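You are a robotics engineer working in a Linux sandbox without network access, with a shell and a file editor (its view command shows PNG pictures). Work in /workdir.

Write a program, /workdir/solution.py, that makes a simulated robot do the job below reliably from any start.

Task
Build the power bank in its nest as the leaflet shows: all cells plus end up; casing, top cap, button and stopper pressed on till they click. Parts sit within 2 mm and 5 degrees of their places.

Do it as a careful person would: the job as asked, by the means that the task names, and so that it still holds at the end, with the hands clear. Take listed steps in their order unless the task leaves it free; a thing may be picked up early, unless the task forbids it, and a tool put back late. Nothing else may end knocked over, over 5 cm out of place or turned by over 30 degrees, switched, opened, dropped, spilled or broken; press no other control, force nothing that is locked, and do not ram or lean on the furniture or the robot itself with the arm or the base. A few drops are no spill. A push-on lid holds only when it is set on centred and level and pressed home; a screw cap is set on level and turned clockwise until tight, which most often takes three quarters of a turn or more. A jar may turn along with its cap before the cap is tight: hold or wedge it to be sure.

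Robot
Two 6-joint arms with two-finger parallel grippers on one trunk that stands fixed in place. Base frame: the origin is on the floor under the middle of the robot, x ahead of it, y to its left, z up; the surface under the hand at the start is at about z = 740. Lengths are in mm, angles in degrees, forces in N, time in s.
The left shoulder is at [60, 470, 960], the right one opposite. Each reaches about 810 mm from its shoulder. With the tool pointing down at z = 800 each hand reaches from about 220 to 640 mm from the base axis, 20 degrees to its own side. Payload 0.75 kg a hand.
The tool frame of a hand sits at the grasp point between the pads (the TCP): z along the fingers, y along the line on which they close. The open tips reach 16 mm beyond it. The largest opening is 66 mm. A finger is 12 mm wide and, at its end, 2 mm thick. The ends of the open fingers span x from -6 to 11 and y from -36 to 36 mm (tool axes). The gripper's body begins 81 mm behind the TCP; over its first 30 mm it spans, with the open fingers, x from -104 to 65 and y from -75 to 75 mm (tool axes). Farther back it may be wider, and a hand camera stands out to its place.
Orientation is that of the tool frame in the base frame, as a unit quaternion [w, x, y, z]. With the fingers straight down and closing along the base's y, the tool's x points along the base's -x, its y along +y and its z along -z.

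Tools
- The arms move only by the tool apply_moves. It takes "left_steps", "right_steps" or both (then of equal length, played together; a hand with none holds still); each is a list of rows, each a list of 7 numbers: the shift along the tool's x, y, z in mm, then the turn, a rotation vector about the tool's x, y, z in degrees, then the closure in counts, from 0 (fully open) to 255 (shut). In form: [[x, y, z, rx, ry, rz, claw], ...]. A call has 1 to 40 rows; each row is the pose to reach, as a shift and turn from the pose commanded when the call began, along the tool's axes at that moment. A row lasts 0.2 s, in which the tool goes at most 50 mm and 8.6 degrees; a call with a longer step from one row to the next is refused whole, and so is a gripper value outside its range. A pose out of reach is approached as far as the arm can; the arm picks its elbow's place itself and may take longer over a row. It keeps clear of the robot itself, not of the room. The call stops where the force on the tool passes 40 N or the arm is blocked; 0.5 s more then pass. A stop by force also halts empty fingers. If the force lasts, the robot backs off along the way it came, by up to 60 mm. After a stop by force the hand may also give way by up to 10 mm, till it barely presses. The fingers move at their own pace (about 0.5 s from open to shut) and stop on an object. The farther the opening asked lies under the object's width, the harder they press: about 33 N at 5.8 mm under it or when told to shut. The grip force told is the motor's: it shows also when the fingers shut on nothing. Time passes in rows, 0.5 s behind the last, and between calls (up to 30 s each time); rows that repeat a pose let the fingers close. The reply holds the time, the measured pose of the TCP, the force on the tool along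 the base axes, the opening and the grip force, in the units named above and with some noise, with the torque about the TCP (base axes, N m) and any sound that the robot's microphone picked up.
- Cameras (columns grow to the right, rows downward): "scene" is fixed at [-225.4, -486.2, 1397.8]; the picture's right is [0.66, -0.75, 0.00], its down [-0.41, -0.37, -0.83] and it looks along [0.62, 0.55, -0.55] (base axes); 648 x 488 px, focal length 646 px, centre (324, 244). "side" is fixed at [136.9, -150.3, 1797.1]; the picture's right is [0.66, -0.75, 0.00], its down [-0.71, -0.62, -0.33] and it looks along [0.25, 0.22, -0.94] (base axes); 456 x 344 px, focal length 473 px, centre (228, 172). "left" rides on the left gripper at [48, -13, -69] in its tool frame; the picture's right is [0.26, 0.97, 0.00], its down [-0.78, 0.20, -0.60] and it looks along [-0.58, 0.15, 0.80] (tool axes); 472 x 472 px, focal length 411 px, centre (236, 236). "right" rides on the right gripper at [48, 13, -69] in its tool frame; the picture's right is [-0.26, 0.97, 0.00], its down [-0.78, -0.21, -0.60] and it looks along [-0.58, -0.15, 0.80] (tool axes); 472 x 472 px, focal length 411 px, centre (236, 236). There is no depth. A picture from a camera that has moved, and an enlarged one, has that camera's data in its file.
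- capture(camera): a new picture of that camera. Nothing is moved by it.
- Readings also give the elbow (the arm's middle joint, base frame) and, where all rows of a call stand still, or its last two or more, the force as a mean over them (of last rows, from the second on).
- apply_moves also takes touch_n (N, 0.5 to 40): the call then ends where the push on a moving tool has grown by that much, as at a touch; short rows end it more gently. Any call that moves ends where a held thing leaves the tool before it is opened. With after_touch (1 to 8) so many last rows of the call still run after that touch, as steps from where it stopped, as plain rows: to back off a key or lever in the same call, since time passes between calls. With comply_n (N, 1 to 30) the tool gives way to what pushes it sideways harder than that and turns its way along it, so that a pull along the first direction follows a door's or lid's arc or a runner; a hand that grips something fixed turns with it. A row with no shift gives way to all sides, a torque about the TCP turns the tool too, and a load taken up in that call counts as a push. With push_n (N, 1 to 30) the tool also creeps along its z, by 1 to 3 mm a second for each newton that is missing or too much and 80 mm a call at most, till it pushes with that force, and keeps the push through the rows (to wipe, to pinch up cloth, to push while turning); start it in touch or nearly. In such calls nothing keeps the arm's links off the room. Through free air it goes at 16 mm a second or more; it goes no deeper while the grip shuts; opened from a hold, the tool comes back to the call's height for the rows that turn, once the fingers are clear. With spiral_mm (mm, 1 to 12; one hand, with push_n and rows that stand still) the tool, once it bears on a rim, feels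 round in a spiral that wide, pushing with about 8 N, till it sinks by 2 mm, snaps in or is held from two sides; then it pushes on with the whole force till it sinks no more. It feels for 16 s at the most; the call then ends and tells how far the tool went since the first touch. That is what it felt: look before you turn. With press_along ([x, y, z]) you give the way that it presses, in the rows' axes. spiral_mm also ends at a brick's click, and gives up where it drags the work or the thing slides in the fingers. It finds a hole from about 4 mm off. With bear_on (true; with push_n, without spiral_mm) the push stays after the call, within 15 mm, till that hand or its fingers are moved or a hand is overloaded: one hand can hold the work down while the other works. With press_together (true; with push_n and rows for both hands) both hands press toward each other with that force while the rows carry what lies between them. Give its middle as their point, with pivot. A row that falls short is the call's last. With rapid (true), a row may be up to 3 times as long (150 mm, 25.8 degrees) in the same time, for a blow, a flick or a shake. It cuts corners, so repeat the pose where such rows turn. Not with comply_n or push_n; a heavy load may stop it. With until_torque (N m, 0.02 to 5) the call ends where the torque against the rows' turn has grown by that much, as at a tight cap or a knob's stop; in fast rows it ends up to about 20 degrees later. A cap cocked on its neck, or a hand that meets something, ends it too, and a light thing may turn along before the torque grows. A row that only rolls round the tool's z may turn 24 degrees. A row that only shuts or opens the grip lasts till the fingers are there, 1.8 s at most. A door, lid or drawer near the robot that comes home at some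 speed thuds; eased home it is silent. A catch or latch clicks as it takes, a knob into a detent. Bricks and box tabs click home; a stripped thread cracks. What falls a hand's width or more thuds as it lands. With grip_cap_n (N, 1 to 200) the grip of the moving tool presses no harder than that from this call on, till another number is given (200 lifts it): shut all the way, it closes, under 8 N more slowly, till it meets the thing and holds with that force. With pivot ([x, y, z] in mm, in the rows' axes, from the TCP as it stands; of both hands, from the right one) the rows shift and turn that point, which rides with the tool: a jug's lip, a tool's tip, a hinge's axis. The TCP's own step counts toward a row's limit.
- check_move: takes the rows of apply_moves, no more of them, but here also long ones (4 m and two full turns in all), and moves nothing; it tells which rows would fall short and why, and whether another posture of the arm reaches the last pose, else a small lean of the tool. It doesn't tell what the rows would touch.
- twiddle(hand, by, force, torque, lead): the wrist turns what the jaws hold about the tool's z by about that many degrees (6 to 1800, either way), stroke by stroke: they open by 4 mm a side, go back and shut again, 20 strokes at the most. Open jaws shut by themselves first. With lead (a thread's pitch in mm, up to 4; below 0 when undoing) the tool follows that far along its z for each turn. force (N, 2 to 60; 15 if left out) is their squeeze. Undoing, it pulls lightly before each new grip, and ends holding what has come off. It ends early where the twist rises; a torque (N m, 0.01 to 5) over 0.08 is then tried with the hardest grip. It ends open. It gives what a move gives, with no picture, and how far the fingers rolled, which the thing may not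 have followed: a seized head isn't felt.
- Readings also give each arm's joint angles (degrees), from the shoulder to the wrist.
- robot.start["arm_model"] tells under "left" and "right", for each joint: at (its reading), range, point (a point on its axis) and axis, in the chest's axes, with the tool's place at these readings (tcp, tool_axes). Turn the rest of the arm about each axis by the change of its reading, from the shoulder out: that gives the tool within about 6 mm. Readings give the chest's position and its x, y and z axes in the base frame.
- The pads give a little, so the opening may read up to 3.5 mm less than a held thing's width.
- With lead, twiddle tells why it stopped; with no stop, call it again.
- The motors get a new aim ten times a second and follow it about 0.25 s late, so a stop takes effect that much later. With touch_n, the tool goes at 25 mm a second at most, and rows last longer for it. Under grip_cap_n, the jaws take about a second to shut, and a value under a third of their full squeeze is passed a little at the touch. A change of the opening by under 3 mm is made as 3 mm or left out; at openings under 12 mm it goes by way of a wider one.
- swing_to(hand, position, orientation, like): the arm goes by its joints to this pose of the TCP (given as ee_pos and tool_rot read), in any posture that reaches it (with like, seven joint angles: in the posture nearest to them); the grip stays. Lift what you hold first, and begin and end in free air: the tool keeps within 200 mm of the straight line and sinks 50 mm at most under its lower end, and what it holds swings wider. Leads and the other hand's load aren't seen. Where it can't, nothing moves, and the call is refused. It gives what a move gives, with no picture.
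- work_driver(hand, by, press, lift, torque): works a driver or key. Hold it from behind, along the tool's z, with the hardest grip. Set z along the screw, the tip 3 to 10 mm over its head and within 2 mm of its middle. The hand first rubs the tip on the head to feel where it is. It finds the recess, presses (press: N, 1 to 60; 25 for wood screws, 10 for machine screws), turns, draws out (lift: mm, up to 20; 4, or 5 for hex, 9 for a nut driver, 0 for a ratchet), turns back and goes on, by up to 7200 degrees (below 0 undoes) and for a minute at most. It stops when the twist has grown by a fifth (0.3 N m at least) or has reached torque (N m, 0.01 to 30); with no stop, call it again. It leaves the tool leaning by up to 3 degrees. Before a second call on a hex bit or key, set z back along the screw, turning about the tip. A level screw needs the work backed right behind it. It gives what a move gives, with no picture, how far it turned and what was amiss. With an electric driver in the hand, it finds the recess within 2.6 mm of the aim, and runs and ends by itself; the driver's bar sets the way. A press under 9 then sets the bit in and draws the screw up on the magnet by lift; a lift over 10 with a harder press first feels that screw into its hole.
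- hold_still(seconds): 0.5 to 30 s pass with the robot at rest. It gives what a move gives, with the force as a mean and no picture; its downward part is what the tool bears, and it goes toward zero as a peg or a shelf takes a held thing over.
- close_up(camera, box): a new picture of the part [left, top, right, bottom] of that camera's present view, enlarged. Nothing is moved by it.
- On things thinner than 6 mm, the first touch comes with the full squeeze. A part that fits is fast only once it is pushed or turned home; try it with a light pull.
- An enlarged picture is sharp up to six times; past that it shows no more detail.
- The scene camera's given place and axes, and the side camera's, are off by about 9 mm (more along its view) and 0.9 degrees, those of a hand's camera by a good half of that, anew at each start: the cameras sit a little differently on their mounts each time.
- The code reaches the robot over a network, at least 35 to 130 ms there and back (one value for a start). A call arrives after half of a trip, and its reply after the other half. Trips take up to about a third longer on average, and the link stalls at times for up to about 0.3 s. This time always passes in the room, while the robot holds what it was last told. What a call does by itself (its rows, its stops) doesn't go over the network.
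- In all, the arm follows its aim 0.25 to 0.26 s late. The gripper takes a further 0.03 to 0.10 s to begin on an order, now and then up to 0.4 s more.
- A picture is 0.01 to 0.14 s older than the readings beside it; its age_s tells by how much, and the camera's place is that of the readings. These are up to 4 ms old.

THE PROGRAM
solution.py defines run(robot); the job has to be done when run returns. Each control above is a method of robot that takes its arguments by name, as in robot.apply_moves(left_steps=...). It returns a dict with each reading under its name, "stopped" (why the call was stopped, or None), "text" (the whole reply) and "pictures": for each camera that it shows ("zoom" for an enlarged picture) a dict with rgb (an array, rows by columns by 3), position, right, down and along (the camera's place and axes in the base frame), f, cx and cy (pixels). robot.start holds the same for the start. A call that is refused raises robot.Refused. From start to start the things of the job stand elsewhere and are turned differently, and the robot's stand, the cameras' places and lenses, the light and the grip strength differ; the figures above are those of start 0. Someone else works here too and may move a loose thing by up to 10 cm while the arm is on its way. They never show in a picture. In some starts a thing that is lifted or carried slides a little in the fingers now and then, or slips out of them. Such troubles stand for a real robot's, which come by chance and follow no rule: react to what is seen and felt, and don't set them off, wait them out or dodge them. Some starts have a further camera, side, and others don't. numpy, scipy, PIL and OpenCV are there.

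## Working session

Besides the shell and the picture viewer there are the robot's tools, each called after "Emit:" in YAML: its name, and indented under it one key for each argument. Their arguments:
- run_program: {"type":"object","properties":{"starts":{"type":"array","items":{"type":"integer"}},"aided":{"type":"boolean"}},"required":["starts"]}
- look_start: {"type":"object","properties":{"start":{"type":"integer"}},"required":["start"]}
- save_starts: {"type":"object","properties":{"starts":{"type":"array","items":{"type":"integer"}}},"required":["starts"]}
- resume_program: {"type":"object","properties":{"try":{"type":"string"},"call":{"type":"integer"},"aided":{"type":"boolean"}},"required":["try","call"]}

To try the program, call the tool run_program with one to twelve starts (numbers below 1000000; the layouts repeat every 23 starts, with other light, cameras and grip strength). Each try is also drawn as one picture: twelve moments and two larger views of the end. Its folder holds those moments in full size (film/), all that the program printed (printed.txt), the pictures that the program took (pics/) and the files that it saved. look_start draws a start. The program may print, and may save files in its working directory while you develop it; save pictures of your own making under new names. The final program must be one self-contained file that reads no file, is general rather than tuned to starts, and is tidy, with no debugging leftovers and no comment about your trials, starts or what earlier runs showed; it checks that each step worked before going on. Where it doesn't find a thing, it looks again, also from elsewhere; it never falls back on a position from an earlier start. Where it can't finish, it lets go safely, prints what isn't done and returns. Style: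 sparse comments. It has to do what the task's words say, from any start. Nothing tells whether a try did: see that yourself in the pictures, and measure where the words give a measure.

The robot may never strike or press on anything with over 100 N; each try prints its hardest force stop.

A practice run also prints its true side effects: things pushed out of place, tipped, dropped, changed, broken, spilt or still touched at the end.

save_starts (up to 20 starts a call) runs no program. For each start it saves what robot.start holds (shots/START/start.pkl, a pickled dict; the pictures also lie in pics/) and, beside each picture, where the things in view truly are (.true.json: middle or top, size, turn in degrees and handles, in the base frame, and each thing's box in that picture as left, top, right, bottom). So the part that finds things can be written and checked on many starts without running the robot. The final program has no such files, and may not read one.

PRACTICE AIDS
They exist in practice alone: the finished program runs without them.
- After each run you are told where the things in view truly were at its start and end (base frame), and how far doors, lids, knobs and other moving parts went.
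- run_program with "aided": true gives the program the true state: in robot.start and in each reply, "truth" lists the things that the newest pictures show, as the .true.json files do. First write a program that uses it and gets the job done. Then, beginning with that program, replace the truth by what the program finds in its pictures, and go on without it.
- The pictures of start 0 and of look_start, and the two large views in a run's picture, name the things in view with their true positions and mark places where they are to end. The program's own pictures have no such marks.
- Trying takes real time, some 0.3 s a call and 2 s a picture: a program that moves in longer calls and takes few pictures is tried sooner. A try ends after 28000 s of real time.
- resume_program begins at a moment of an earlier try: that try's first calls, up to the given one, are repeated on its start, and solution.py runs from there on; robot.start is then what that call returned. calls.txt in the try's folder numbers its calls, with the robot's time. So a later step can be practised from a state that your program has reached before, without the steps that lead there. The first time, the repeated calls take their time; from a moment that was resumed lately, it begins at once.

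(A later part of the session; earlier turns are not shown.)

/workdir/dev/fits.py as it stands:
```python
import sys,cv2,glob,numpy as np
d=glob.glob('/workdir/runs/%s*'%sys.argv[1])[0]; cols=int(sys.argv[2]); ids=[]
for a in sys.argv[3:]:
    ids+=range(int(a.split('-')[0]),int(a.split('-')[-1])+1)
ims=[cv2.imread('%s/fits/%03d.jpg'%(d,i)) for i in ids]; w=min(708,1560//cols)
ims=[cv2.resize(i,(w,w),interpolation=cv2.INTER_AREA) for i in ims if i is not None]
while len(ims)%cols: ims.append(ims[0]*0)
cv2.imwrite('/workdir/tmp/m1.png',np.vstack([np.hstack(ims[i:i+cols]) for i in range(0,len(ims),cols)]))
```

```bash
cd /workdir && grep -E "==|RESULT|\] seen|pushed|click|SAVED s|left the tool|force" runs/023_start13/log.txt | cut -c1-210
```

```text
[41] SAVED s0 call 41
[41] == bottom cap cost 4.036719077377586 left last True grasp [11.03  0.   19.61] [-0.5   0.   -0.87] 39.0 39.0
[73] seen off [ 0.97  0.41 -0.01] corners z [-0.09  0.19 -0.21  0.08] y [0.63 0.2 ]
[77] RESULT bottom cap [ 0.58 -0.27 -0.41  0.04 -0.47 -0.16] [ 0.27  0.58 -0.41]
[77] SAVED s1 call 77
[77] == green plate cost 3.419185263353738 left last True grasp [11.03  0.   12.81] [-0.5   0.   -0.87] 35.7 35.7
[110] seen off [-0.06  1.12  7.93] corners z [5.95 7.86 8.   9.91] y [0.88 1.46]
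[139] seen off [0.7  2.97 6.78] corners z [5.85 7.17 6.38 7.7 ] y [1.99 3.99]
[155] seen off [2.13 1.27 8.6 ] corners z [ 5.72  7.89  9.31 11.49] y [1.66 1.  ]
[184] seen off [0.43 2.03 7.29] corners z [5.9  8.84 5.75 8.69] y [2.1  2.16]
[188] RESULT green plate [-0.46  0.6   0.03  0.16 -0.07  0.26] [-0.6  -0.46  4.03]
[188] SAVED s2 call 188
[188] == black holder cost 4.826513967334263 left last True grasp [21.93  0.   19.13] [-0.42  0.   -0.91] 35.7 35.7
[221] seen off [ 0.13 -1.9   1.83] corners z [2.27 2.21 1.46 1.39] y [-1.75 -2.05]
[225] RESULT black holder [ 0.71 -0.41 -0.44  0.15 -0.07 -0.11] [0.41 0.72 5.55]
[225] SAVED s3 call 225
[225] == cell cost 2.5138953798980603 right last True grasp [ 6.62  0.   59.17] [-0.26  0.   -0.97] 32.0 32.0
[246] seen off [-2.37  0.85  9.13] corners z [8.61 9.27 8.99 9.65] y [0.86 0.85]
[259] seen off [-1.06  0.7   0.51] corners z [0.78 0.88 0.13 0.23] y [0.7  0.71]
[263] RESULT cell [ 0.21  0.12  1.03 -0.14 -0.09 -0.  ] [-40.78  -0.21   1.63]
[263] SAVED s4 call 263
[263] == cell cost 2.585451209666991 right last True grasp [ 6.62  0.   59.17] [-0.26  0.   -0.97] 32.0 32.0
[287] seen off [-0.63  2.13  0.74] corners z [0.4  1.14 0.34 1.08] y [2.15 2.14]
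[291] RESULT cell [ 0.32  0.23  0.98  0.57 -0.1   0.  ] [-20.22  -0.32   1.58]
[291] SAVED s5 call 291
[291] == cell cost 2.8037252519051306 right last True grasp [-1.55  0.   60.89] [ 0.38  0.   -0.92] 32.0 32.0
[323] seen off [ 3.13 -4.    9.9 ] corners z [10.12  9.76 10.04  9.68] y [-3.97 -4.03]
[328] seen off [ 4.88 -0.27  9.3 ] corners z [8.9  9.33 9.27 9.7 ] y [-0.22 -0.31]
[346] seen off [-0.69 -5.29  4.44] corners z [5.15 4.3  4.58 3.74] y [-5.24 -5.32]
[351] seen off [ 0.45 -0.99  1.77] corners z [1.78 1.72 1.82 1.77] y [-1.   -0.98]
[355] RESULT cell [ 1.   -1.43  1.13 -0.26 -0.06  0.  ] [-1.43 -0.99  1.73]
[355] SAVED s6 call 355
[355] == cell cost 3.064973956842709 right last True grasp [-1.55  0.   68.89] [ 0.38  0.   -0.92] 32.0 32.0
[378] seen off [-1.24  1.48  0.04] corners z [0.06 0.07 0.   0.02] y [1.49 1.46]
[382] RESULT cell [-1.65  0.14  0.73 -0.17  0.22  0.  ] [20.57  1.66  1.33]
[382] SAVED s7 call 382
[382] == cell cost 3.80090776575062 left last True grasp [11.31  0.   54.36] [-0.71  0.   -0.71] 32.0 32.0
[405] seen off [ 5.25 -1.65  4.38] corners z [4.02 4.01 4.75 4.73] y [-1.66 -1.63]
[409] RESULT cell [ 0.39 -0.68  0.12  0.01 -0.   -0.  ] [40.22 -0.39  0.72]
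[409] SAVED s8 call 409
[409] == orange holder cost 2.7226536525959846 right last True grasp [ 8.76  0.   18.05] [-0.34  0.   -0.94] 35.7 35.7
[436] seen off [-0.54 -0.97  1.17] corners z [0.91 0.97 1.36 1.42] y [-1.09 -0.84]
[440] RESULT orange holder [ 0.73 -0.34 -1.18 -0.1  -0.01 -0.15] [-0.33 -0.73 56.42]
[440] SAVED s9 call 440
[440] == red plate cost 2.7050722910468723 right last True grasp [ 8.76  0.   13.05] [-0.34  0.   -0.94] 32.0 32.0
[473] seen off [-1.14  0.57 -0.13] corners z [-0.55  0.11 -0.37  0.29] y [0.4  0.76]
[477] RESULT red plate [-1.44 -0.35 -0.16  0.34  0.02  1.48] [ 0.38 -1.43 10.09]
[477] SAVED s10 call 477
[477] == board cost 2.7721847638548507 right last True grasp [ 8.76  0.   12.55] [-0.34  0.   -0.94] 32.3 32.3
[513] seen off [1.62 0.09 0.83] corners z [0.52 0.54 1.13 1.14] y [0.11 0.08]
[517] RESULT board [ 1.33  1.   -1.03  0.02  0.01 -0.12] [-0.98  1.34 11.31]
[517] SAVED s11 call 517
[517] == casing cost 3.2310334106182617 left last True grasp [-12.04   0.    77.97] [ 0.57 -0.   -0.82] 42.4 42.4
[543] seen off [ 2.24  2.58 17.58] corners z [18.4  18.92 16.23 16.76] y [2.67 2.5 ]
[544] pushed 12 off [ 5.6   2.11 15.26] corners z [15.48 16.08 14.45 15.05] y [2.19 2.04]
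[545] pushed 20 off [ 8.16  3.68 13.99] corners z [13.41 13.99 13.99 14.57] y [2.88 4.49]
[546] pushed 30 off [14.67  7.15 13.21] corners z [10.99 11.95 14.47 15.43] y [6.04 8.27]
[550] RESULT casing [-0.66 -1.9  -0.07  0.01 -0.17  0.38] [ 1.91 -0.64  3.93]
[550] SAVED s12 call 550
[550] == top cap cost 5.49577829996472 right last True grasp [ 6.23  0.   21.22] [-0.17  0.   -0.98] 43.0 43.0
[585] seen off [ 1.7  -2.45 18.49] corners z [24.32 24.56 12.42 12.66] y [-2.62 -2.28]
[586] pushed 12 off [ 2.52 -2.89 18.02] corners z [23.56 23.76 12.29 12.48] y [-2.94 -2.84]
[587] pushed 20 off [ 3.19 -0.51 17.33] corners z [23.05 23.51 11.14 11.61] y [-0.43 -0.59]
[588] pushed 30 off [ 2.4   2.56 16.76] corners z [22.98 23.78  9.74 10.54] y [2.97 2.16]
[592] RESULT top cap [0.16 0.29 4.15 0.13 0.03 0.08] [-0.29  0.19 80.95]
[592] SAVED s13 call 592
[592] == button cost 2.515663605853339 right last True grasp [ 7.    0.   21.22] [-0.26  0.   -0.97] 26.8 26.8
[623] seen off [ 1.1  -0.79 -3.37] corners z [-3.43 -3.35 -3.39 -3.32] y [-0.78 -0.79]
[624] pushed 12 off [  0.12   0.3  -34.42] corners z [-34.47 -34.41 -34.42 -34.36] y [0.31 0.3 ]
[625] pushed 20 off [ -1.62   1.58 -68.51] corners z [-68.55 -68.49 -68.53 -68.47] y [1.59 1.57]
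[626] pushed 30 off [-11.33   6.92 -80.72] corners z [-80.52 -80.39 -81.04 -80.91] y [7.   6.84]
   627 t755/1133 r n1 [492.5, -55.1, 778.5] F [-1.7, -3.3, 5.4] w 12.7 0.0  stopped in row 1 (right hand): the force on the tool passed its limit at 50 N (the readings are from after the stop); the commanded po
[630] RESULT button [ 1.13 -2.72 -0.07 -0.   -0.01 -0.  ] [34.71  1.14  5.08]
[630] SAVED s14 call 630
[630] == stopper cost 2.650515733560084 right last True grasp [10.03  0.   18.97] [-0.5   0.   -0.87] 24.1 24.1
[665] seen off [ 0.22  0.97 -0.49] corners z [-0.47 -0.38 -0.59 -0.5 ] y [1.05 0.89]
[666] pushed 12 off [ -0.14   1.94 -31.75] corners z [-31.77 -31.69 -31.81 -31.73] y [2.   1.87]
[667] pushed 20 off [ -0.79   1.73 -69.75] corners z [-69.77 -69.73 -69.77 -69.74] y [1.79 1.68]
   668 t804/1208 r n6 [495.0, -1.5, 780.0] F [0.7, -0.6, 5.5] w 8.4 32.8 {'push_n': 30, 'press_along': [-0.4698395889708404, 0.012830816508226437, 0.8826585584377709]} stopped in row 6 (right hand): the force o
[668] pushed 30 off [ -4.52   3.67 -77.  ] corners z [-76.85 -76.83 -77.17 -77.14] y [3.72 3.62]
[672] RESULT stopper [ 0.16 -0.92  0.72 -0.03  0.02 -0.39] [-27.09   0.2    5.51]
[672] SAVED s15 call 672
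```

```bash
cd /workdir && grep -E "==|RESULT|\] seen|pushed|click|SAVED s|left the tool|force" runs/023_start3/log.txt | cut -c1-190
```

```text
[40] SAVED s0 call 40
[40] == bottom cap cost 2.610138754556422 left last True grasp [ 8.76  0.   20.55] [-0.34  0.   -0.94] 39.0 39.0
[75] seen off [0.51 0.4  0.  ] corners z [ 0.07  0.03 -0.03 -0.07] y [0.37 0.43]
[79] RESULT bottom cap [ 0.5  -0.42 -0.37  0.04 -0.39  0.06] [ 0.41  0.5  -0.37]
[79] SAVED s1 call 79
[79] == green plate cost 2.6044276390627448 left last True grasp [ 6.23  0.   14.22] [-0.17  0.   -0.98] 35.7 35.7
[115] seen off [ 0.51  2.81 10.16] corners z [16.65 16.85  3.47  3.66] y [ 5.69 -0.03]
[119] RESULT green plate [ 0.3   1.09 -0.32  0.08 -0.07  0.17] [-1.1   0.28  3.68]
[119] SAVED s2 call 119
[119] == black holder cost 2.6371033132705737 left last True grasp [ 8.76  0.   19.55] [-0.34  0.   -0.94] 35.7 35.7
[154] seen off [-0.22  0.23  1.18] corners z [1.06 1.09 1.27 1.29] y [0.42 0.03]
[158] RESULT black holder [-0.86  0.53  0.5  -0.11  0.07 -0.33] [-0.52 -0.87  6.51]
[158] SAVED s3 call 158
[158] == cell cost 2.502791333254451 left last True grasp [ 5.1   0.   59.94] [-0.13  0.   -0.99] 32.0 32.0
[179] seen off [ 1.87 -4.35  9.57] corners z [9.44 9.31 9.83 9.69] y [-4.37 -4.34]
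[185] seen off [ 2.81 -3.53  8.97] corners z [8.7  9.17 8.77 9.24] y [-3.52 -3.52]
[190] seen off [ 0.97 -3.67  9.45] corners z [9.59 9.33 9.58 9.32] y [-3.67 -3.66]
[195] seen off [ 1.82 -3.32  9.2 ] corners z [9.24 8.92 9.47 9.16] y [-3.29 -3.35]
[199] RESULT cell [ 0.29 -0.16 -0.64 -0.01 -0.   -0.  ] [-40.75   0.29  -0.04]
[199] SAVED s4 call 199
[199] == cell cost 3.5588211828833587 right last True grasp [11.31  0.   54.36] [-0.71  0.   -0.71] 32.0 32.0
[223] seen off [-0.41 -0.74 -0.53] corners z [-0.49 -0.65 -0.4  -0.57] y [-0.73 -0.74]
[227] RESULT cell [-0.58  0.33 -0.47 -0.22 -0.09 -0.  ] [-20.78  -0.59   0.13]
[227] SAVED s5 call 227
[227] == cell cost 3.3504581615702573 right last True grasp [10.39  0.   55.79] [-0.61  0.   -0.79] 32.0 32.0
[253] seen off [ 1.87 -4.47  2.04] corners z [2.4  1.53 2.55 1.68] y [-4.46 -4.45]
[257] RESULT cell [-0.1  -0.08  0.5  -0.05  0.19 -0.  ] [ 0.08 -0.1   1.1 ]
[257] SAVED s6 call 257
[257] == cell cost 3.080760663396844 right last True grasp [10.39  0.   55.79] [-0.61  0.   -0.79] 32.0 32.0
[284] seen off [-0.84 -0.27  4.27] corners z [3.96 4.86 3.67 4.57] y [-0.19 -0.31]
[288] RESULT cell [ 0.33 -0.09  0.51  0.1  -0.07  0.  ] [20.54  0.33  1.11]
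[288] SAVED s7 call 288
[288] == cell cost 2.8288689147767707 right last True grasp [ 9.28  0.   57.08] [-0.5   0.   -0.87] 32.0 32.0
[315] seen off [ 0.42 -0.82 -0.55] corners z [-0.31 -0.73 -0.37 -0.79] y [-0.85 -0.78]
[319] RESULT cell [-1.61  0.05  1.26 -0.08 -0.   -0.  ] [40.86 -1.6   1.86]
[319] SAVED s8 call 319
[319] == orange holder cost 3.57441833131053 left last True grasp [18.23  0.   18.52] [-0.17  0.   -0.98] 35.7 35.7
[340] seen off [-0.98 -0.56 -0.04] corners z [-0.14 -0.17  0.1   0.06] y [-0.63 -0.48]
[344] RESULT orange holder [ 0.43 -0.14 -1.38  0.21 -0.16 -0.13] [ 0.14  0.42 56.22]
[344] SAVED s9 call 344
[344] == red plate cost 4.212567305984655 right last True grasp [24.97  0.   10.72] [-0.64  0.   -0.77] 32.0 32.0
[370] seen off [ 2.06 -1.86  4.47] corners z [5.06 4.04 4.91 3.89] y [-1.7  -1.98]
[381] seen off [ 0.88 -0.94  3.88] corners z [3.03 3.51 4.26 4.73] y [-0.62 -1.26]
[387] seen off [ 0.37 -1.45  5.93] corners z [5.05 4.76 7.09 6.81] y [-1.8  -1.09]
[404] seen off [ 0.74 -0.3   2.6 ] corners z [1.15 1.23 3.97 4.05] y [ 0.01 -0.6 ]
[408] RESULT red plate [-0.9  -0.03  0.28  0.24 -0.51  0.72] [-0.03  0.9  10.53]
[408] SAVED s10 call 408
[408] == board cost 7.61807248078633 right last False grasp [ 8.76  0.   15.95] [-0.34  0.   -0.94] 32.3 32.3
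[427] == board cost 3.7573743827832318 left last True grasp [ 6.23  0.   16.42] [-0.17  0.   -0.98] 32.3 32.3
[457] seen off [-1.35 -0.6   3.2 ] corners z [3.44 2.66 3.74 2.96] y [-0.71 -0.48]
[467] seen off [-0.44 -0.53  3.16] corners z [2.69 2.04 4.27 3.63] y [-1.55  0.52]
[483] seen off [-0.91 -0.77  2.79] corners z [2.29 1.98 3.59 3.29] y [-1.64  0.12]
[491] seen off [-0.94 -0.9   2.64] corners z [1.98 1.76 3.51 3.29] y [-1.96  0.16]
[495] RESULT board [-0.86 -1.21 -1.01  0.17 -0.07 -0.14] [-1.21  0.86 11.35]
[495] SAVED s11 call 495
[495] == casing cost 5.433537745079484 left last False grasp [54.5  -5.97 87.01] [ 0.    0.64 -0.77] 15.1 15.1
[513] == casing cost 2.5386667120538458 left last True grasp [-7.52  0.   79.84] [ 0.26 -0.   -0.97] 42.4 42.4
[534] seen off [ 1.27  4.22 13.15] corners z [13.21 12.91 13.38 13.08] y [3.89 4.54]
[535] pushed 12 off [ 1.85  4.57 12.96] corners z [12.9  12.69 13.23 13.02] y [4.29 4.86]
[536] pushed 20 off [ 3.1   6.83 12.05] corners z [11.36 11.32 12.79 12.75] y [6.26 7.41]
[537] pushed 30 off [ 5.68 12.64 10.48] corners z [ 8.57  9.   11.96 12.39] y [11.54 13.75]
[541] RESULT casing [ 0.21  2.22 -1.1  -0.2   0.05  0.34] [-2.22  0.17  2.9 ]
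[541] SAVED s12 call 541
[541] == top cap cost 4.221187321320015 right last True grasp [24.97  0.   16.72] [-0.64  0.   -0.77] 43.0 43.0
[578] seen off [-1.69  1.67  7.31] corners z [8.75 8.19 6.43 5.86] y [1.69 1.67]
[579] pushed 12 off [-4.03  8.31  6.51] corners z [9.13 9.4  3.63 3.9 ] y [8.47 8.16]
[580] pushed 20 off [-6.38 18.43  5.04] corners z [ 9.4  10.3  -0.22  0.67] y [19.42 17.47]
[581] pushed 30 off [-7.54 31.14  2.73] corners z [ 8.6  10.37 -4.92 -3.14] y [32.97 29.38]
[585] RESULT top cap [ 3.29 -1.16 -4.51 -0.04 -0.01  0.31] [ 1.12  3.28 72.28]
[585] SAVED s13 call 585
[585] == button cost 2.8093382477501936 right last True grasp [10.03  0.   18.97] [-0.5   0.   -0.87] 26.8 26.8
[628] seen off [  2.35  -8.08 -10.42] corners z [-10.35 -10.76 -10.08 -10.49] y [-8.26 -7.88]
[629] pushed 12 off [  2.11  -7.81 -40.28] corners z [-40.29 -40.63 -39.93 -40.27] y [-8.   -7.61]
[630] pushed 20 off [-10.7  -10.34 -49.82] corners z [-49.63 -49.8  -49.85 -50.02] y [-10.6  -10.06]
[631] pushed 30 off [-23.73 -10.76 -53.02] corners z [-52.56 -52.59 -53.45 -53.48] y [-11.07 -10.43]
[635] RESULT button [ 0.47  0.18  0.64 -0.    0.   -0.  ] [31.81  0.47  5.78]
[635] SAVED s14 call 635
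[635] == stopper cost 7.0203972268339205 right last False grasp [ 0.    5.3  22.02] [-0.   -0.13 -0.99] 31.1 31.1
[658] == stopper cost 2.5108643117855896 left last True grasp [ 0.    5.3  22.02] [-0.   -0.13 -0.99] 31.1 31.1
[697] seen off [ 0.67  1.28 -2.27] corners z [-2.27 -2.31 -2.22 -2.26] y [1.29 1.27]
[698] pushed 12 off [ 3.53  6.37 -8.66] corners z [-9.04 -8.8  -8.53 -8.28] y [6.35 6.4 ]
[699] pushed 20 off [  2.6    8.15 -42.31] corners z [-42.72 -42.45 -42.16 -41.89] y [8.08 8.22]
[700] pushed 30 off [  0.8    9.52 -77.32] corners z [-77.74 -77.45 -77.19 -76.89] y [9.45 9.6 ]
[704] RESULT stopper [-1.25  3.59 -0.88 -0.01 -0.    0.14] [-31.58  -1.28   3.94]
[704] SAVED s15 call 704
```

```bash
cd /workdir && awk '/SAVED s11/,/SAVED s12/' runs/023_start13/log.txt | cut -c1-250; ls runs/023_start13 runs/023_start13/film
```

```text
[517] SAVED s11 call 517
[517] == casing cost 3.2310334106182617 left last True grasp [-12.04   0.    77.97] [ 0.57 -0.   -0.82] 42.4 42.4
   518 t619/897 r n14 [255.2, -430.6, 993.8] F [3.7, 1.2, 1.5] w 66.0 0.1   
   519 t623/901 l n21 [596.4, 243.1, 910.9] F [-9.2, 1.4, -0.7] w 65.7 0.0   
[520] fit#125 casing s0.44 n448 moved [ 3.28 -1.63  0.37 -1.5  -1.92 -0.3 ] [576.6 230.8 786.4] yaw -90.5 tilt 2.4 TRUE [576.0, 234.0, 787.0] yaw -90 tilt 0 z[746.0, 828.0]
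   521 t625/903 l n5 [581.1, 262.7, 849.8] F [7.1, -0.9, -2.0] w 65.7 0.0   
[522] fit#126 casing s0.38 n789 moved [ 0.21 -0.38  0.31 -0.47 -0.1  -0.06] [576.8 230.8 786.7] yaw -90.6 tilt 2.8 TRUE [576.0, 234.0, 787.0] yaw -90 tilt 0 z[746.0, 828.0]
   523 t626/905 l n1 [581.0, 262.9, 849.3] F [7.2, -2.1, -1.1] w 42.8 0.1   
   524 t628/907 l n4 [581.1, 248.6, 829.6] F [-6.9, 2.0, 1.2] w 42.8 0.1   
   525 t628/908 l n1 [582.2, 248.8, 831.3] F [1.7, 0.1, 0.2] w 42.8 0.0   
   526 t629/908 l n1 [582.9, 250.0, 831.4] F [1.9, 0.3, 0.4] w 42.8 0.0   
   527 t630/910 l n1 [583.1, 250.5, 831.4] F [-0.7, -0.3, 0.6] w 28.2 32.9 {'grip_cap_n': 200}  
   528 t632/912 l n4 [581.7, 253.0, 858.7] F [-1.0, -1.4, -3.5] w 28.2 33.1   
[528] SAVED h11_0 call 528
   529 t635/916 l n12 [522.2, -4.4, 943.2] F [-8.2, 6.6, -1.5] w 28.2 32.8   
[530] fit#127 casing s0.42 n377 moved [-2.67  1.06  0.83  1.92  2.03  0.14] [515.3 -23.2 899.5] yaw -90.0 tilt 2.7 TRUE [519.0, -21.0, 899.0] yaw -90 tilt 3 z[856.0, 943.0]
[530] fit#128 bottom cap s0.31 n15 moved [ 0.24 -0.21 -0.01  0.    0.    0.1 ] [486.2 -26.8 755.1] yaw -90.4 tilt 0.2 TRUE [490.0, -25.0, 755.0] yaw -90 tilt 0 z[750.0, 761.0]
   531 t636/919 l n3 [494.3, -5.4, 933.5] F [9.0, -6.9, -1.1] w 28.2 33.3   
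   532 t637/921 l n2 [493.9, -6.6, 927.2] F [0.6, -1.3, 2.0] w 28.2 33.5   
   533 t641/926 r n15 [363.4, -35.3, 915.3] F [-3.1, -4.8, -0.3] w 66.0 0.1   
[535] fit#129 bottom cap s0.37 n236 moved [ 0.01 -2.89  0.15  0.09 -0.11 -0.1 ] [486.2 -29.7 755.3] yaw -90.5 tilt 0.3 TRUE [490.0, -25.0, 755.0] yaw -90 tilt 0 z[750.0, 761.0]
[535] fit#130 casing s0.41 n579 moved [-0.19  0.35 -0.42  0.19  0.11 -0.01] [485.9 -25.6 881.4] yaw -90.4 tilt 0.7 TRUE [490.0, -24.0, 881.0] yaw -90 tilt 0 z[840.0, 923.0]
   536 t642/929 l n1 [493.5, -7.6, 921.1] F [8.5, -6.3, -1.5] w 28.2 33.2   
   537 t643/931 l n1 [493.9, -7.7, 920.7] F [0.1, -1.0, -1.0] w 28.2 33.2   
   538 t643/932 l n1 [494.1, -7.5, 920.5] F [-2.7, 1.7, -1.3] w 28.2 32.7   
   539 t644/933 l n1 [494.1, -7.6, 920.7] F [-2.0, 3.4, -2.2] w 28.2 33.1   
   540 t645/934 l n1 [493.8, -7.7, 921.4] F [-2.7, 3.0, -1.5] w 28.2 32.9   
[540] steered True off [ 0.15  0.33 83.22] corners z [83.31 83.3  83.13 83.12] y [0.24 0.42]
[540] release at 7.2376221987711915
   541 t648/939 l n13 [496.6, -10.9, 855.5] F [0.8, -1.7, 5.7] w 28.2 33.1   
[541] down off [ 4.98  2.39 17.6 ] corners z [16.26 16.71 18.48 18.93] y [2.84 1.93]
[543] fit#131 bottom cap s0.39 n225 moved [ 0.33 -1.69 -0.42 -0.04 -0.11  0.05] [486.5 -28.5 754.7] yaw -90.4 tilt 0.3 TRUE [490.0, -25.0, 755.0] yaw -90 tilt 0 z[750.0, 761.0]
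[543] fit#132 casing s0.38 n558 moved [ 0.21  2.74 -0.02  2.28 -0.19  0.39] [487.8 -29.8 812.2] yaw -90.5 tilt 1.7 TRUE [492.0, -28.0, 812.0] yaw -90 tilt 2 z[770.0, 855.0]
[543] seen off [ 2.24  2.58 17.58] corners z [18.4  18.92 16.23 16.76] y [2.67 2.5 ]
   544 t650/946 l n6 [496.1, -13.4, 853.1] F [-0.1, 0.4, 10.9] w 28.2 33.1 {'push_n': 12, 'press_along': [-0.633005967891261, 0.04629161528954732, 0.7727616262263108]}  
[544] pushed 12 off [ 5.6   2.11 15.26] corners z [15.48 16.08 14.45 15.05] y [2.19 2.04]
   545 t652/950 l n6 [497.8, -14.8, 851.6] F [-2.3, 4.0, 18.4] w 28.2 32.5 {'push_n': 20, 'press_along': [-0.6408878272662316, 0.04868786617771845, 0.7660889534179627]}  
[545] pushed 20 off [ 8.16  3.68 13.99] corners z [13.41 13.99 13.99 14.57] y [2.88 4.49]
   546 t654/955 l n6 [500.5, -19.1, 850.5] F [-4.6, 7.3, 26.0] w 28.8 33.6 {'push_n': 30, 'press_along': [-0.6521041214191354, 0.047951249540490286, 0.7566114541134591]}  
[546] pushed 30 off [14.67  7.15 13.21] corners z [10.99 11.95 14.47 15.43] y [6.04 8.27]
   547 t655/956 l n1 [493.2, -9.8, 802.1] F [0.6, 0.4, 1.9] w 42.8 0.1   
   548 t656/960 l n5 [486.8, 28.8, 780.5] F [10.1, -7.2, -3.5] w 43.7 3.1   
[550] fit#133 bottom cap s0.45 n76 moved [ 0.07 -0.   -0.22 -0.01 -0.07  0.01] [486.2 -26.8 754.9] yaw -90.4 tilt 0.3 TRUE [489.0, -25.0, 756.0] yaw -90 tilt 3 z[750.0, 762.0]
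[550] fit#134 casing s0.09 n414 moved [-0.66 -1.9  -0.07  0.01 -0.17  0.38] [485.2 -28.7 794.6] yaw -90.1 tilt 0.4 TRUE [488.0, -37.0, 806.0] yaw -88 tilt 7 z[758.0, 854.0]
[550] RESULT casing [-0.66 -1.9  -0.07  0.01 -0.17  0.38] [ 1.91 -0.64  3.93]
[550] SAVED s12 call 550
runs/023_start13:
calls.txt
film
film.png
fits
h0_0.pkl
h10_0.pkl
h11_0.pkl
h12_0.pkl
h13_0.pkl
h14_0.pkl
h1_0.pkl
h2_0.pkl
h3_0.pkl
h4_0.pkl
h5_0.pkl
h6_0.pkl
h7_0.pkl
h8_0.pkl
h9_0.pkl
log.txt
pics
printed.txt
s0.pkl
s1.pkl
s10.pkl
s11.pkl
s12.pkl
s13.pkl
s14.pkl
s15.pkl
s2.pkl
s3.pkl
s4.pkl
s5.pkl
s6.pkl
s7.pkl
s8.pkl
s9.pkl
shots
solution.py

runs/023_start13/film:
00_0s.png
01_28s.png
02_73s.png
03_117s.png
04_152s.png
05_192s.png
06_264s.png
07_328s.png
08_409s.png
09_508s.png
10_696s.png
11_811s.png
```

```bash
cd /workdir && awk '/SAVED s3 /,/SAVED s4 /' runs/023_start3/log.txt | cut -c1-200; head -c 600 runs/023_start3/calls.txt; sed -n 536,538p runs/023_start3/calls.txt | cut -c1-300
```

```text
[158] SAVED s3 call 158
[158] == cell cost 2.502791333254451 left last True grasp [ 5.1   0.   59.94] [-0.13  0.   -0.99] 32.0 32.0
   159 t233/310 r n20 [258.6, -422.7, 991.1] F [3.5, 1.9, 0.4] w 66.1 0.1   
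   160 t235/312 l n5 [374.1, 18.8, 875.9] F [-0.8, 1.3, -3.9] w 65.7 0.0   
[161] fit#31 cell s0.72 n171 moved [ 1.16 -0.6   0.82  0.13  0.06 -0.  ] [329.5  19.3 773.8] yaw 1.0 tilt 0.3 TRUE [332.0, 24.0, 772.0] yaw -109 tilt 0 z[740.0, 805.0]
   162 t236/314 l n5 [333.6, 28.5, 826.8] F [5.3, -7.8, -1.8] w 65.7 0.0   
[163] fit#32 cell s0.66 n419 moved [-0.25  0.09 -0.86 -0.18 -0.14  0.  ] [329.2  19.5 773. ] yaw 1.0 tilt 0.2 TRUE [332.0, 24.0, 772.0] yaw -109 tilt 0 z[740.0, 805.0]
   164 t237/315 l n1 [332.7, 28.1, 827.1] F [2.6, -2.9, -2.9] w 31.9 0.0   
   165 t239/317 l n5 [332.1, 24.9, 801.3] F [0.5, 0.1, 1.4] w 31.9 0.1   
   166 t240/318 l n1 [331.6, 25.4, 801.0] F [-1.6, 3.3, 2.6] w 16.7 33.0 {'grip_cap_n': 200}  
   167 t241/320 l n4 [332.3, 28.1, 828.9] F [-0.2, 0.0, -4.3] w 16.7 32.8   
[167] SAVED h3_0 call 167
   168 t244/323 l n10 [522.7, 115.8, 848.4] F [1.9, -1.1, 1.9] w 16.7 32.9   
[169] fit#33 cell s0.66 n304 moved [ 0.48 -0.34 -0.16 -0.54  0.31 -0.  ] [521.7 107.9 820.3] yaw 14.3 tilt 0.8 TRUE [524.0, 114.0, 821.0] yaw -95 tilt 1 z[788.0, 853.0]
[169] fit#34 black holder s0.62 n265 moved [ 0.58  0.31 -0.1  -0.02  0.06  0.38] [487.1  69.2 762.2] yaw -90.5 tilt 0.3 TRUE [490.0, 75.0, 762.0] yaw -90 tilt 0 z[756.0, 768.0]
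   170 t245/326 l n3 [487.5, 118.3, 844.4] F [8.6, -6.5, -1.8] w 16.7 33.2   
   171 t246/327 l n2 [485.2, 117.3, 832.8] F [-3.5, 2.1, 1.1] w 16.7 33.4   
   172 t251/332 r n18 [308.5, 70.1, 871.7] F [-2.0, -5.6, 1.9] w 66.1 0.0   
[174] fit#35 black holder s0.69 n385 moved [ 0.47 -0.44 -0.57 -0.11 -0.05  0.05] [487.5  68.8 761.6] yaw -90.4 tilt 0.4 TRUE [490.0, 75.0, 762.0] yaw -90 tilt 0 z[756.0, 768.0]
[174] fit#36 cell s0.66 n407 moved [ 0.21  0.04  0.33  0.16 -0.16 -0.  ] [483.9 109.9 804.1] yaw 14.4 tilt 0.3 TRUE [486.0, 115.0, 804.0] yaw -95 tilt 0 z[772.0, 837.0]
   175 t252/335 l n1 [486.3, 115.1, 832.0] F [-3.2, 2.3, 1.4] w 16.7 32.8   
   176 t252/336 l n1 [487.7, 116.9, 831.0] F [3.1, -0.7, 0.2] w 16.7 33.3   
[176] steered True off [-0.09 -0.19 13.94] corners z [13.86 13.92 13.95 14.02] y [-0.19 -0.19]
[176] release at 0
   177 t254/340 l n7 [489.4, 113.5, 826.7] F [0.4, 0.3, 9.9] w 16.7 32.6   
[177] down off [ 0.91 -5.04  9.84] corners z [ 9.93  9.64 10.04  9.75] y [-5.06 -5.02]
[179] fit#37 black holder s0.65 n387 moved [ 0.89 -0.55 -0.96 -0.16 -0.2  -0.01] [487.9  68.7 761.2] yaw -90.5 tilt 0.5 TRUE [490.0, 74.0, 761.0] yaw -90 tilt 0 z[755.0, 767.0]
[179] fit#38 cell s0.66 n394 moved [ 0.75  0.91 -0.27  0.72 -0.73  0.02] [489.4 106.5 798.8] yaw 14.6 tilt 1.6 TRUE [491.0, 111.0, 799.0] yaw -95 tilt 1 z[766.0, 832.0]
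[179] seen off [ 1.87 -4.35  9.57] corners z [9.44 9.31 9.83 9.69] y [-4.37 -4.34]
   180 t256/344 l n2 [486.9, 115.6, 831.1] F [-1.4, 1.0, -3.8] w 16.7 33.6   
   181 t257/345 l n1 [489.0, 116.9, 833.2] F [-2.6, 3.2, -0.1] w 16.7 33.4   
   182 t258/346 l n1 [488.2, 116.4, 830.8] F [-3.6, 3.6, 1.1] w 16.7 33.3   
[182] steered True off [-0.15 -0.58 13.65] corners z [13.61 13.73 13.56 13.68] y [-0.58 -0.57]
[182] release at 0
   183 t260/349 l n7 [491.3, 113.2, 825.8] F [4.1, -2.0, 16.1] w 16.7 32.5   
[183] down off [ 2.97 -5.96  8.87] corners z [8.97 8.61 9.13 8.77] y [-5.96 -5.96]
[185] fit#39 black holder s0.63 n363 moved [ 1.74 -0.94 -1.45 -0.23  0.28  0.01] [488.8  68.3 760.7] yaw -90.5 tilt 0.4 TRUE [491.0, 74.0, 761.0] yaw -90 tilt 1 z[754.0, 767.0]
[185] fit#40 cell s0.63 n444 moved [-0.76  2.32  0.09  2.48  0.91  0.03] [490.9 106.7 798.2] yaw 14.5 tilt 1.3 TRUE [493.0, 111.0, 799.0] yaw -95 tilt 1 z[766.0, 832.0]
[185] seen off [ 2.81 -3.53  8.97] corners z [8.7  9.17 8.77 9.24] y [-3.52 -3.52]
   186 t261/353 l n2 [487.9, 115.3, 829.7] F [6.5, -5.0, -1.4] w 16.7 33.2   
   187 t262/354 l n1 [487.3, 117.4, 829.4] F [0.6, -0.1, -1.5] w 16.7 33.3   
[187] steered True off [-0.08  0.38 12.79] corners z [12.73 12.86 12.73 12.85] y [0.37 0.39]
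[187] release at 0
   188 t263/357 l n6 [488.9, 115.0, 825.8] F [0.9, 0.0, 9.7] w 16.7 33.1   
[188] down off [ 1.44 -3.46  9.34] corners z [9.39 9.17 9.5  9.28] y [-3.47 -3.46]
[190] fit#41 black holder s0.64 n385 moved [ 1.21 -0.94 -1.02 -0.23  0.1   0.05] [488.3  68.3 761.2] yaw -90.4 tilt 0.4 TRUE [490.0, 74.0, 761.0] yaw -90 tilt 0 z[755.0, 767.0]
[190] fit#42 cell s0.67 n389 moved [-0.4  -0.31  0.12 -0.23  0.36 -0.01] [489.  107.4 798.6] yaw 14.6 tilt 1.1 TRUE [491.0, 112.0, 799.0] yaw -95 tilt 1 z[766.0, 832.0]
[190] seen off [ 0.97 -3.67  9.45] corners z [9.59 9.33 9.58 9.32] y [-3.67 -3.66]
   191 t264/360 l n1 [486.2, 119.6, 830.2] F [7.9, -5.8, -2.5] w 16.7 33.1   
   192 t265/361 l n1 [487.0, 118.3, 829.5] F [4.6, -3.8, -0.6] w 16.7 32.8   
[192] steered True off [ 0.17  0.25 13.16] corners z [13.24 13.03 13.29 13.08] y [0.21 0.28]
[192] release at 0
   193 t267/364 l n6 [488.9, 115.3, 825.6] F [-9.0, 7.4, 8.6] w 16.7 32.7   
[193] down off [ 1.5  -3.35  9.31] corners z [9.4  9.1  9.53 9.23] y [-3.32 -3.38]
[195] fit#43 black holder s0.64 n381 moved [ 1.4  -0.77 -1.1  -0.2  -0.04  0.01] [488.4  68.5 761.1] yaw -90.5 tilt 0.4 TRUE [491.0, 74.0, 761.0] yaw -90 tilt 0 z[755.0, 767.0]
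[195] fit#44 cell s0.69 n390 moved [ 0.3   0.11 -0.11  0.03 -0.34  0.01] [489.3 107.9 798.4] yaw 14.3 tilt 1.5 TRUE [491.0, 113.0, 799.0] yaw -95 tilt 2 z[766.0, 832.0]
[195] seen off [ 1.82 -3.32  9.2 ] corners z [9.24 8.92 9.47 9.16] y [-3.29 -3.35]
   196 t268/368 l n1 [488.2, 117.4, 818.1] F [-2.5, 2.4, 1.8] w 31.9 0.1   
   197 t270/370 l n4 [484.0, 125.8, 857.0] F [1.6, -1.6, -2.1] w 31.9 0.0   
[199] fit#45 black holder s0.70 n384 moved [ 0.83 -0.6  -0.39 -0.05 -0.07  0.01] [487.9  68.6 761.8] yaw -90.5 tilt 0.4 TRUE [490.0, 74.0, 762.0] yaw -90 tilt 0 z[756.0, 768.0]
[199] fit#46 cell s0.10 n430 moved [ 0.29 -0.16 -0.64 -0.01 -0.   -0.  ] [487.6 110.1 788.5] yaw 14.5 tilt 0.3 TRUE [508.0, 179.0, 752.0] yaw 10 tilt 96 z[736.0, 768.0]
[199] RESULT cell [ 0.29 -0.16 -0.64 -0.01 -0.   -0.  ] [-40.75   0.29  -0.04]
[199] SAVED s4 call 199
1 2.8 s apply_moves
2 4.4 s apply_moves
3 4.4 s capture
4 4.5 s capture
5 6.3 s apply_moves
6 6.4 s capture
7 6.5 s capture
8 8.2 s apply_moves
9 8.3 s capture
10 8.4 s capture
11 10.4 s apply_moves
12 10.5 s capture
13 10.5 s capture
14 12.3 s apply_moves
15 12.4 s capture
16 12.5 s capture
17 14.3 s apply_moves
18 14.3 s capture
19 14.4 s capture
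20 22.1 s apply_moves
21 22.2 s capture
22 27.2 s apply_moves
23 27.2 s capture
24 32.4 s apply_moves
25 32.4 s capture
26 40.2 s apply_moves
27 40.3 s capture
28 43.0 s apply_moves
29 43.1 s capture
30 45.4 s apply_moves
31 45.5 s capture
32 53.9 s536 714.8 s apply_moves
537 716.6 s apply_moves
538 717.6 s apply_moves
```

```bash
cd /workdir && cat dev/x7.py | head -40; cat dev/x8.py | head -32; cat dev/lib.py | sed -n 1,96p | cut -c1-220
```

```text
import pickle,time
def run(robot):
    _guard(700)
    r=robot.start; L=[]; rng=np.random.default_rng(1)
    h='left'; SH=np.array([60,470,960.])
    def meas():
        q=list(r[h+'_tool_rot']); return pose(r[h+'_ee_pos'],Rotation.from_quat(q[1:]+q[:1]).as_matrix())
    def jac(q):
        T,p,ax=chain(SH,q); return np.r_[np.cross(ax,T[:3,3]-p).T*np.pi/180,ax.T]
    def joints():
        j=np.array(r[h+'_joint angles'])[[0,1,3,4,5,6]]*[-1,1,1,-1,1,-1]; J=jac(j); W=1/np.array([.08]*3+[.05]*3)**2
        return j+np.linalg.solve(J.T@(W[:,None]*J)+np.eye(6)/.04**2,J.T@(W*gap(meas(),chain(SH,j)[0])))
    C=meas(); aim=joints(); E=np.array([[-.17,-1.6,-.4,-.2,-.4,-.2],[.17,.65,.45,.3,.1,.2]])
    def go(T,tag,n=1,hold=0,alpha=.7,relax=False,dead=.02):
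        nonlocal r,C,aim
        q=joints(); qs=solve_joints(SH,T); d=qs-q; s=(d>0).astype(int); act=np.abs(d)>dead*np.array([1,1,2,2,2,3])
        e=np.where(act,E[s,range(6)],np.clip(aim-q,E[0]*.7+E[1]*.3,E[0]*.3+E[1]*.7))
        n=max(n,min(16,int(np.abs(d).max()/1.5)+1)); A=np.linspace(q,qs,n+1)[1:]+e
        if n>8: A=np.linspace(aim,qs+e,n+1)[1:]
        A=np.r_[A,np.repeat(A[-1:],hold,0)]
        if relax: A=np.r_[A,[qs+E.mean(0)]]
        Ts=chain(SH,A)[0]; D=inv(C)@Ts
        r=robot.apply_moves(left_steps=np.c_[D[:,:3,3],rotvec(D[:,:3,:3]),np.full(len(D),255)].tolist()); C=Ts[-1]; aim=A[-1]
        q2=joints(); E0=E.copy(); E[s,range(6)]+=act*alpha*np.clip(qs-q2,-.4,.4)
        L.append(dict(tag=tag,T=T,M=chain(SH,q2)[0],q=q,qs=qs,q2=q2,e=e,E=E0,act=act))
    for P,R in (((470,110,850),rot((0,0,-90))@DOWN),((500,20,860),rot((-30,0,0))@rot((0,0,-90))@DOWN)):
        T0=pose(P,R); assert np.isfinite(solve_joints(SH,shifted(T0,(5,-5,20)))).all()
        go(shifted(T0,(0,0,20)),'big',16,2)
        for name,kw in (('A',dict(n=1,hold=0)),('B',dict(n=2,hold=2)),('C',dict(n=2,hold=2,relax=True))):
            for k in range(4):
                T=nudged(T0,np.r_[rng.normal(size=2)*1.5,15,rng.normal(size=3)*.3]); go(T,name+'up',**kw)
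                T=shifted(T,(0,0,-15)); go(T,name+'down',**kw); go(T,name+'fix1',**kw); go(T,name+'fix2',**kw)
                T=nudged(T,np.r_[rng.normal(size=2)*.8,0,rng.normal(size=3)*.15]); go(T,name+'side',**kw); go(T,name+'side2',**kw)
                for i in range(3): T=shifted(T,(0,0,-3)); go(T,name+'in',**kw)
    pickle.dump(L,open('log.pkl','wb'))
import pickle,time
def run(robot):
    _guard(700)
    r=robot.start; L=[]; H=('left','right'); SH={'left':np.array([60,470,960.]),'right':np.array([60,-470,960.])}
    def meas(h):
        q=list(r[h+'_tool_rot']); return pose(r[h+'_ee_pos'],Rotation.from_quat(q[1:]+q[:1]).as_matrix())
    def joints(h):
        j=np.array(r[h+'_joint angles'])[[0,1,3,4,5,6]]*([-1,1,1,-1,1,-1] if h=='left' else 1)
        T,p,ax=chain(SH[h],j); J=np.r_[np.cross(ax,T[:3,3]-p).T*np.pi/180,ax.T]; W=1/np.array([.08]*3+[.05]*3)**2
        return j+np.linalg.solve(J.T@(W[:,None]*J)+np.eye(6)/.04**2,J.T@(W*gap(meas(h),T)))
    C={h:meas(h) for h in H}; aim={h:joints(h) for h in H}
    def send(A,tag):
        nonlocal r
        q={h:joints(h) for h in H}; kw={}; t0=r['time']
        for h in H:
            Ts=chain(SH[h],A[h])[0]; D=inv(C[h])@Ts; kw[h+'_steps']=np.c_[D[:,:3,3],rotvec(D[:,:3,:3]),np.full(len(D),255)].tolist(); C[h]=Ts[-1]; aim[h]=A[h][-1]
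        r=robot.apply_moves(**kw)
        L.append(dict(tag=tag,A=A,q=q,q2={h:joints(h) for h in H},dt=r['time']-t0,r={k:v for k,v in r.items() if k not in('pictures','truth','text')}))
    q0={'left':solve_joints(SH['left'],pose((430,170,880),rot((0,0,-90))@DOWN)),'right':solve_joints(SH['right'],pose((480,-130,880),rot((25,0,0))@rot((0,0,90))@DOWN))}
    send({h:np.linspace(aim[h],q0[h],17)[1:] for h in H},'big'); es={h:[] for h in H}
    for k in range(8):
        d=(1,-1)[k%2]*np.array([1,2.5,1.5,1.5,1.5,1.5])
        send({h:np.linspace(aim[h],q0[h]+d,6)[[1,2,3,4,5,5,5]] for h in H},'cal%+d'%np.sign(d[0]))
        for h in H: es[h].append(aim[h]-joints(h))
    mid={h:np.mean(es[h],0) for h in H}; b={h:np.maximum((np.mean(es[h][::2],0)-np.mean(es[h][1::2],0))/2,[.12,.8,.3,.15,.15,.12]) for h in H}; print(mid,b)
    for f in [0,.5,-.5,.8,-.8,1.1,-1.1,1.4,-1.4]*2:
        for i in range(2 if abs(f)<1 else 1): send({h:np.tile(joints(h)+mid[h]+f*b[h],(12,1)) for h in H},'creep%+.1f'%f)
    for f in [1.2,-1.2,1.6,-1.6,2,-2,2.5,-2.5]*3:
        g=np.array([1,.7,1,1,1,1])*f
        send({h:joints(h)+mid[h]+np.array([1,0,0])[:,None]*g*b[h] for h in H},'pulse%+.1f'%f)
    pickle.dump(L,open('log.pkl','wb'))
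import glob,pickle,time,sys,os,json
for _f in sorted(glob.glob('/workdir/src/*.py')): exec(compile(open(_f).read(),_f,'exec'))
np.set_printoptions(precision=2,suppress=True,linewidth=200)
def load(n): return pickle.load(open('/workdir/tmp/'+n+'.pkl','rb'))
def overlay(view,bodies,others=(),sc=2,g=0.6,crop=True,pad=15,size=None):
    X,u,n,st=visible_edges(view,list(bodies),list(others),1500)
    im=np.ascontiguousarray(view.rgb[...,::-1]); im=(255*(im/255.)**g).astype(np.uint8)
    lo=np.zeros(2,int)
    if crop and len(u):
        lo=np.maximum(u.min(0)-pad,0).astype(int); hi=np.minimum(u.max(0)+pad,view.size).astype(int); im=im[lo[1]:hi[1],lo[0]:hi[0]]
    if size: sc=size/max(im.shape[:2])
    im=cv2.resize(im,None,fx=sc,fy=sc,interpolation=cv2.INTER_CUBIC)
    if len(u):
        o,s=edge_candidates(view,u,n,st,3); ok=(s*np.exp(-.5*(o/.8)**2)).max(1)>.3
        for p,k in zip((u-lo)*sc,ok):
            x,y=int(p[0]),int(p[1]); im[max(y-1,0):y+1,max(x-1,0):x+1]=(0,255,0) if k else (0,0,255)
    return im
def label(im,t): cv2.putText(im,t,(3,12),0,.45,(0,255,255),1); return im
def sheet(ims,cols,out='/workdir/tmp/m1.png'):
    rows=[]
    for i in range(0,len(ims),cols):
        r=ims[i:i+cols]; h=max(a.shape[0] for a in r)
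        rows.append(np.hstack([np.pad(a,((0,h-a.shape[0]+2),(0,2),(0,0))) for a in r]))
    w=max(a.shape[1] for a in rows)
    cv2.imwrite(out,np.vstack([np.pad(a,((0,0),(0,w-a.shape[1]),(0,0))) for a in rows]))
def rectify(view,T,z,xr,yr,s,grid=5,g=0.6):
    u=(np.arange(xr[0]*s,xr[1]*s)+.5)/s; v=(np.arange(yr[1]*s,yr[0]*s,-1)-.5)/s
    X=apply(T,np.stack(np.broadcast_arrays(u[None],v[:,None],z),-1))
    q=(view.project(X)-.5).astype(np.float32)
    im=cv2.remap(np.ascontiguousarray(view.rgb[...,::-1]),q[...,0],q[...,1],cv2.INTER_CUBIC); im=(255*(im/255.)**g).astype(np.uint8); o=im.copy()
    for a in range(int(np.ceil(xr[0]/grid))*grid,int(xr[1]),grid):
        x=int((a-xr[0])*s); cv2.line(o,(x,0),(x,9999),(0,0,255),1); [cv2.putText(k,str(a),(x+1,10),0,.35,(255,0,0),1) for k in(im,o)]
    for a in range(int(np.ceil(yr[0]/grid))*grid,int(yr[1]),grid):
        x=int((yr[1]-a)*s); cv2.line(o,(0,x),(9999,x),(0,0,255),1); [cv2.putText(k,str(a),(0,x-1),0,.35,(255,0,0),1) for k in(im,o)]
    return cv2.addWeighted(im,.75,o,.25,0)
I4=np.eye(4)
def survey(s):
    f=glob.glob('/workdir/runs/01[678]_start%d/survey.pkl'%s)[0]
    st,P,L=pickle.load(open(f,'rb'))
    for p in P: p['pic']['rgb']=cv2.imdecode(p['pic']['rgb'],1)
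    return st,P
def shots_of(s):
    st,P=survey(s); A=[Arm(n,st) for n in('left','right')]; S=[]
    for p in P:
        k=int(p['arm']=='right'); A[k].q=p['q'][k]; A[k].width=p['w']; S.append(Shot(p['pic'],A[k])); S[-1].tag=p['tag']
    T={}
    for p in P:
        for t in p['truth']: T[(t['name'],tuple(t['centre']))]=t
    return A,S,list(T.values())
KIND={'bottom cap':'bottom cap','green contact plate':'green plate','black cell holder':'black holder','round cell':'cell','orange cell holder':'orange holder','red contact plate':'red plate','control board':'board','out
def calibrated(s,verbose=False):
    A,S,T=shots_of(s)
    F=[(sh,sight_nest(sh)) for sh in S[:12]]; F=[x for x in F if x[1]]
    nest=Thing('nest',levelled(max(F,key=lambda x:x[1].score)[1].T,750))
    G=[Sighting(sh,nest,f) for sh,f in F]; anch={nest:(nest.T,spread((100,100,.2),(.05,.05,20)))}
    calibrate(A,G,anch); sc=[]
    for sh in S[12:]:
        sh.place(); f=sight_nest(sh,nest); sc.append(f.score if f else 0)
        if f: G.append(Sighting(sh,nest,f)); calibrate(A,G,anch)
    for sh in S: sh.place()
    if verbose: print(s,'nest',nest.T[:2,3],'sc',np.array(sc),'misfit',np.array([g.misfit for g in G]).round(0))
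    return A,S,T,nest,G,anch
def cached(s):
    f='/workdir/tmp/cal%d.pkl'%s
    A,S,T=shots_of(s)
    if not os.path.exists(f):
        A2,_,_,nest,G,anch=calibrated(s); pickle.dump(([(a.error,a.doubt) for a in A2],nest.T,nest.cov),open(f,'wb'))
    E,NT,NC=pickle.load(open(f,'rb'))
    for a,e in zip(A,E): a.error,a.doubt=e
    for sh in S: sh.place()
    return A,S,T,Thing('nest',NT,NC)
def layout(s):
    A,S,T,nest=cached(s)
    D=[Thing(k,X) for k,X in pickle.load(open('/workdir/tmp/det%d.pkl'%s,'rb'))]
    F=[d for d in D if d.kind not in KINDS]; L=[d for d in D if d.kind in KINDS]
    for p in L:
        t=min([t for t in T if KIND.get(t['name'])==p.kind],key=lambda t:norm(p.middle()-t['centre']))
        if p.kind in('button','stopper'): p.T=resting(p.mesh,about(2,t['yaw'])@about(0,t['tilt']),*p.middle()[:2],t['foot_top_z'][0])
        if p.kind=='casing':
            p.T=max((p.T@centred(p.mesh)@pose(R=R)@inv(centred(p.mesh)) for R in KINDS['casing'].twins),key=lambda X:-X[2,1]+X[2,2]+about(2,t['yaw'])[:,0]@X[:3,0])
        if p.kind in('green plate','red plate','board'): p.T=levelled(p.T,753); F.append(Thing('riser',p.T))
    return A,S,T,nest,F,L
def rec(run,call):
    d=pickle.load(open(glob.glob('/workdir/runs/%s*/shots/%04d.pkl'%(run,call))[0],'rb'))
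    v=Shot.__new__(Shot); v.rgb=cv2.imdecode(d['rgb'],1); v.f,v.centre,v.T=d['f'],d['centre'],d['T']; v.size=np.array(v.rgb.shape[1::-1]); v.soft=cv2.GaussianBlur(v.rgb.astype(np.float32),(0,0),0.7)
    F=[(m,T) for a in d['fingers'] for m,T in zip(FINGERS.values(),a)]; v.fingers=lambda:F; v.d=d; v.masks={}; v.balance=np.ones(3,np.float32)
    v.all=[(k,T) for k,T in d['things']+d['load']]
    v.near=lambda kind,X=None:min((T for k,T in v.all if k==kind),key=lambda T:norm(T[:3,3]-(X if X is not None else [T2 for k2,T2 in v.all if k2=='nest'][0][:3,3])))
    v.others=lambda T0:[(SHAPES[k],T) for k,T in v.all if T is not T0 and k not in('leaflet','box','narrow mat','riser') and norm(T[:3,3]-T0[:3,3])<130]
    return v
def wire(view,bodies,others,box,sc,g=.55):
    """magnified crop with thin model edges"""
    X,u,n,st=visible_edges(view,list(bodies),list(others),6000)
    x0,y0,x1,y1=map(int,box); im=np.ascontiguousarray(view.rgb[max(y0,0):y1,max(x0,0):x1,::-1]); im=cv2.resize((255*(im/255.)**g).astype(np.uint8),None,fx=sc,fy=sc,interpolation=cv2.INTER_CUBIC)
    for p in (u-(max(x0,0),max(y0,0)))*sc: cv2.circle(im,(int(p[0]),int(p[1])),1,(0,0,255),-1)
    return im
```

```bash
cd /workdir && python3 dev/fits.py 023_start3 2 33 35 36 38
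```

```text
(no output)
```

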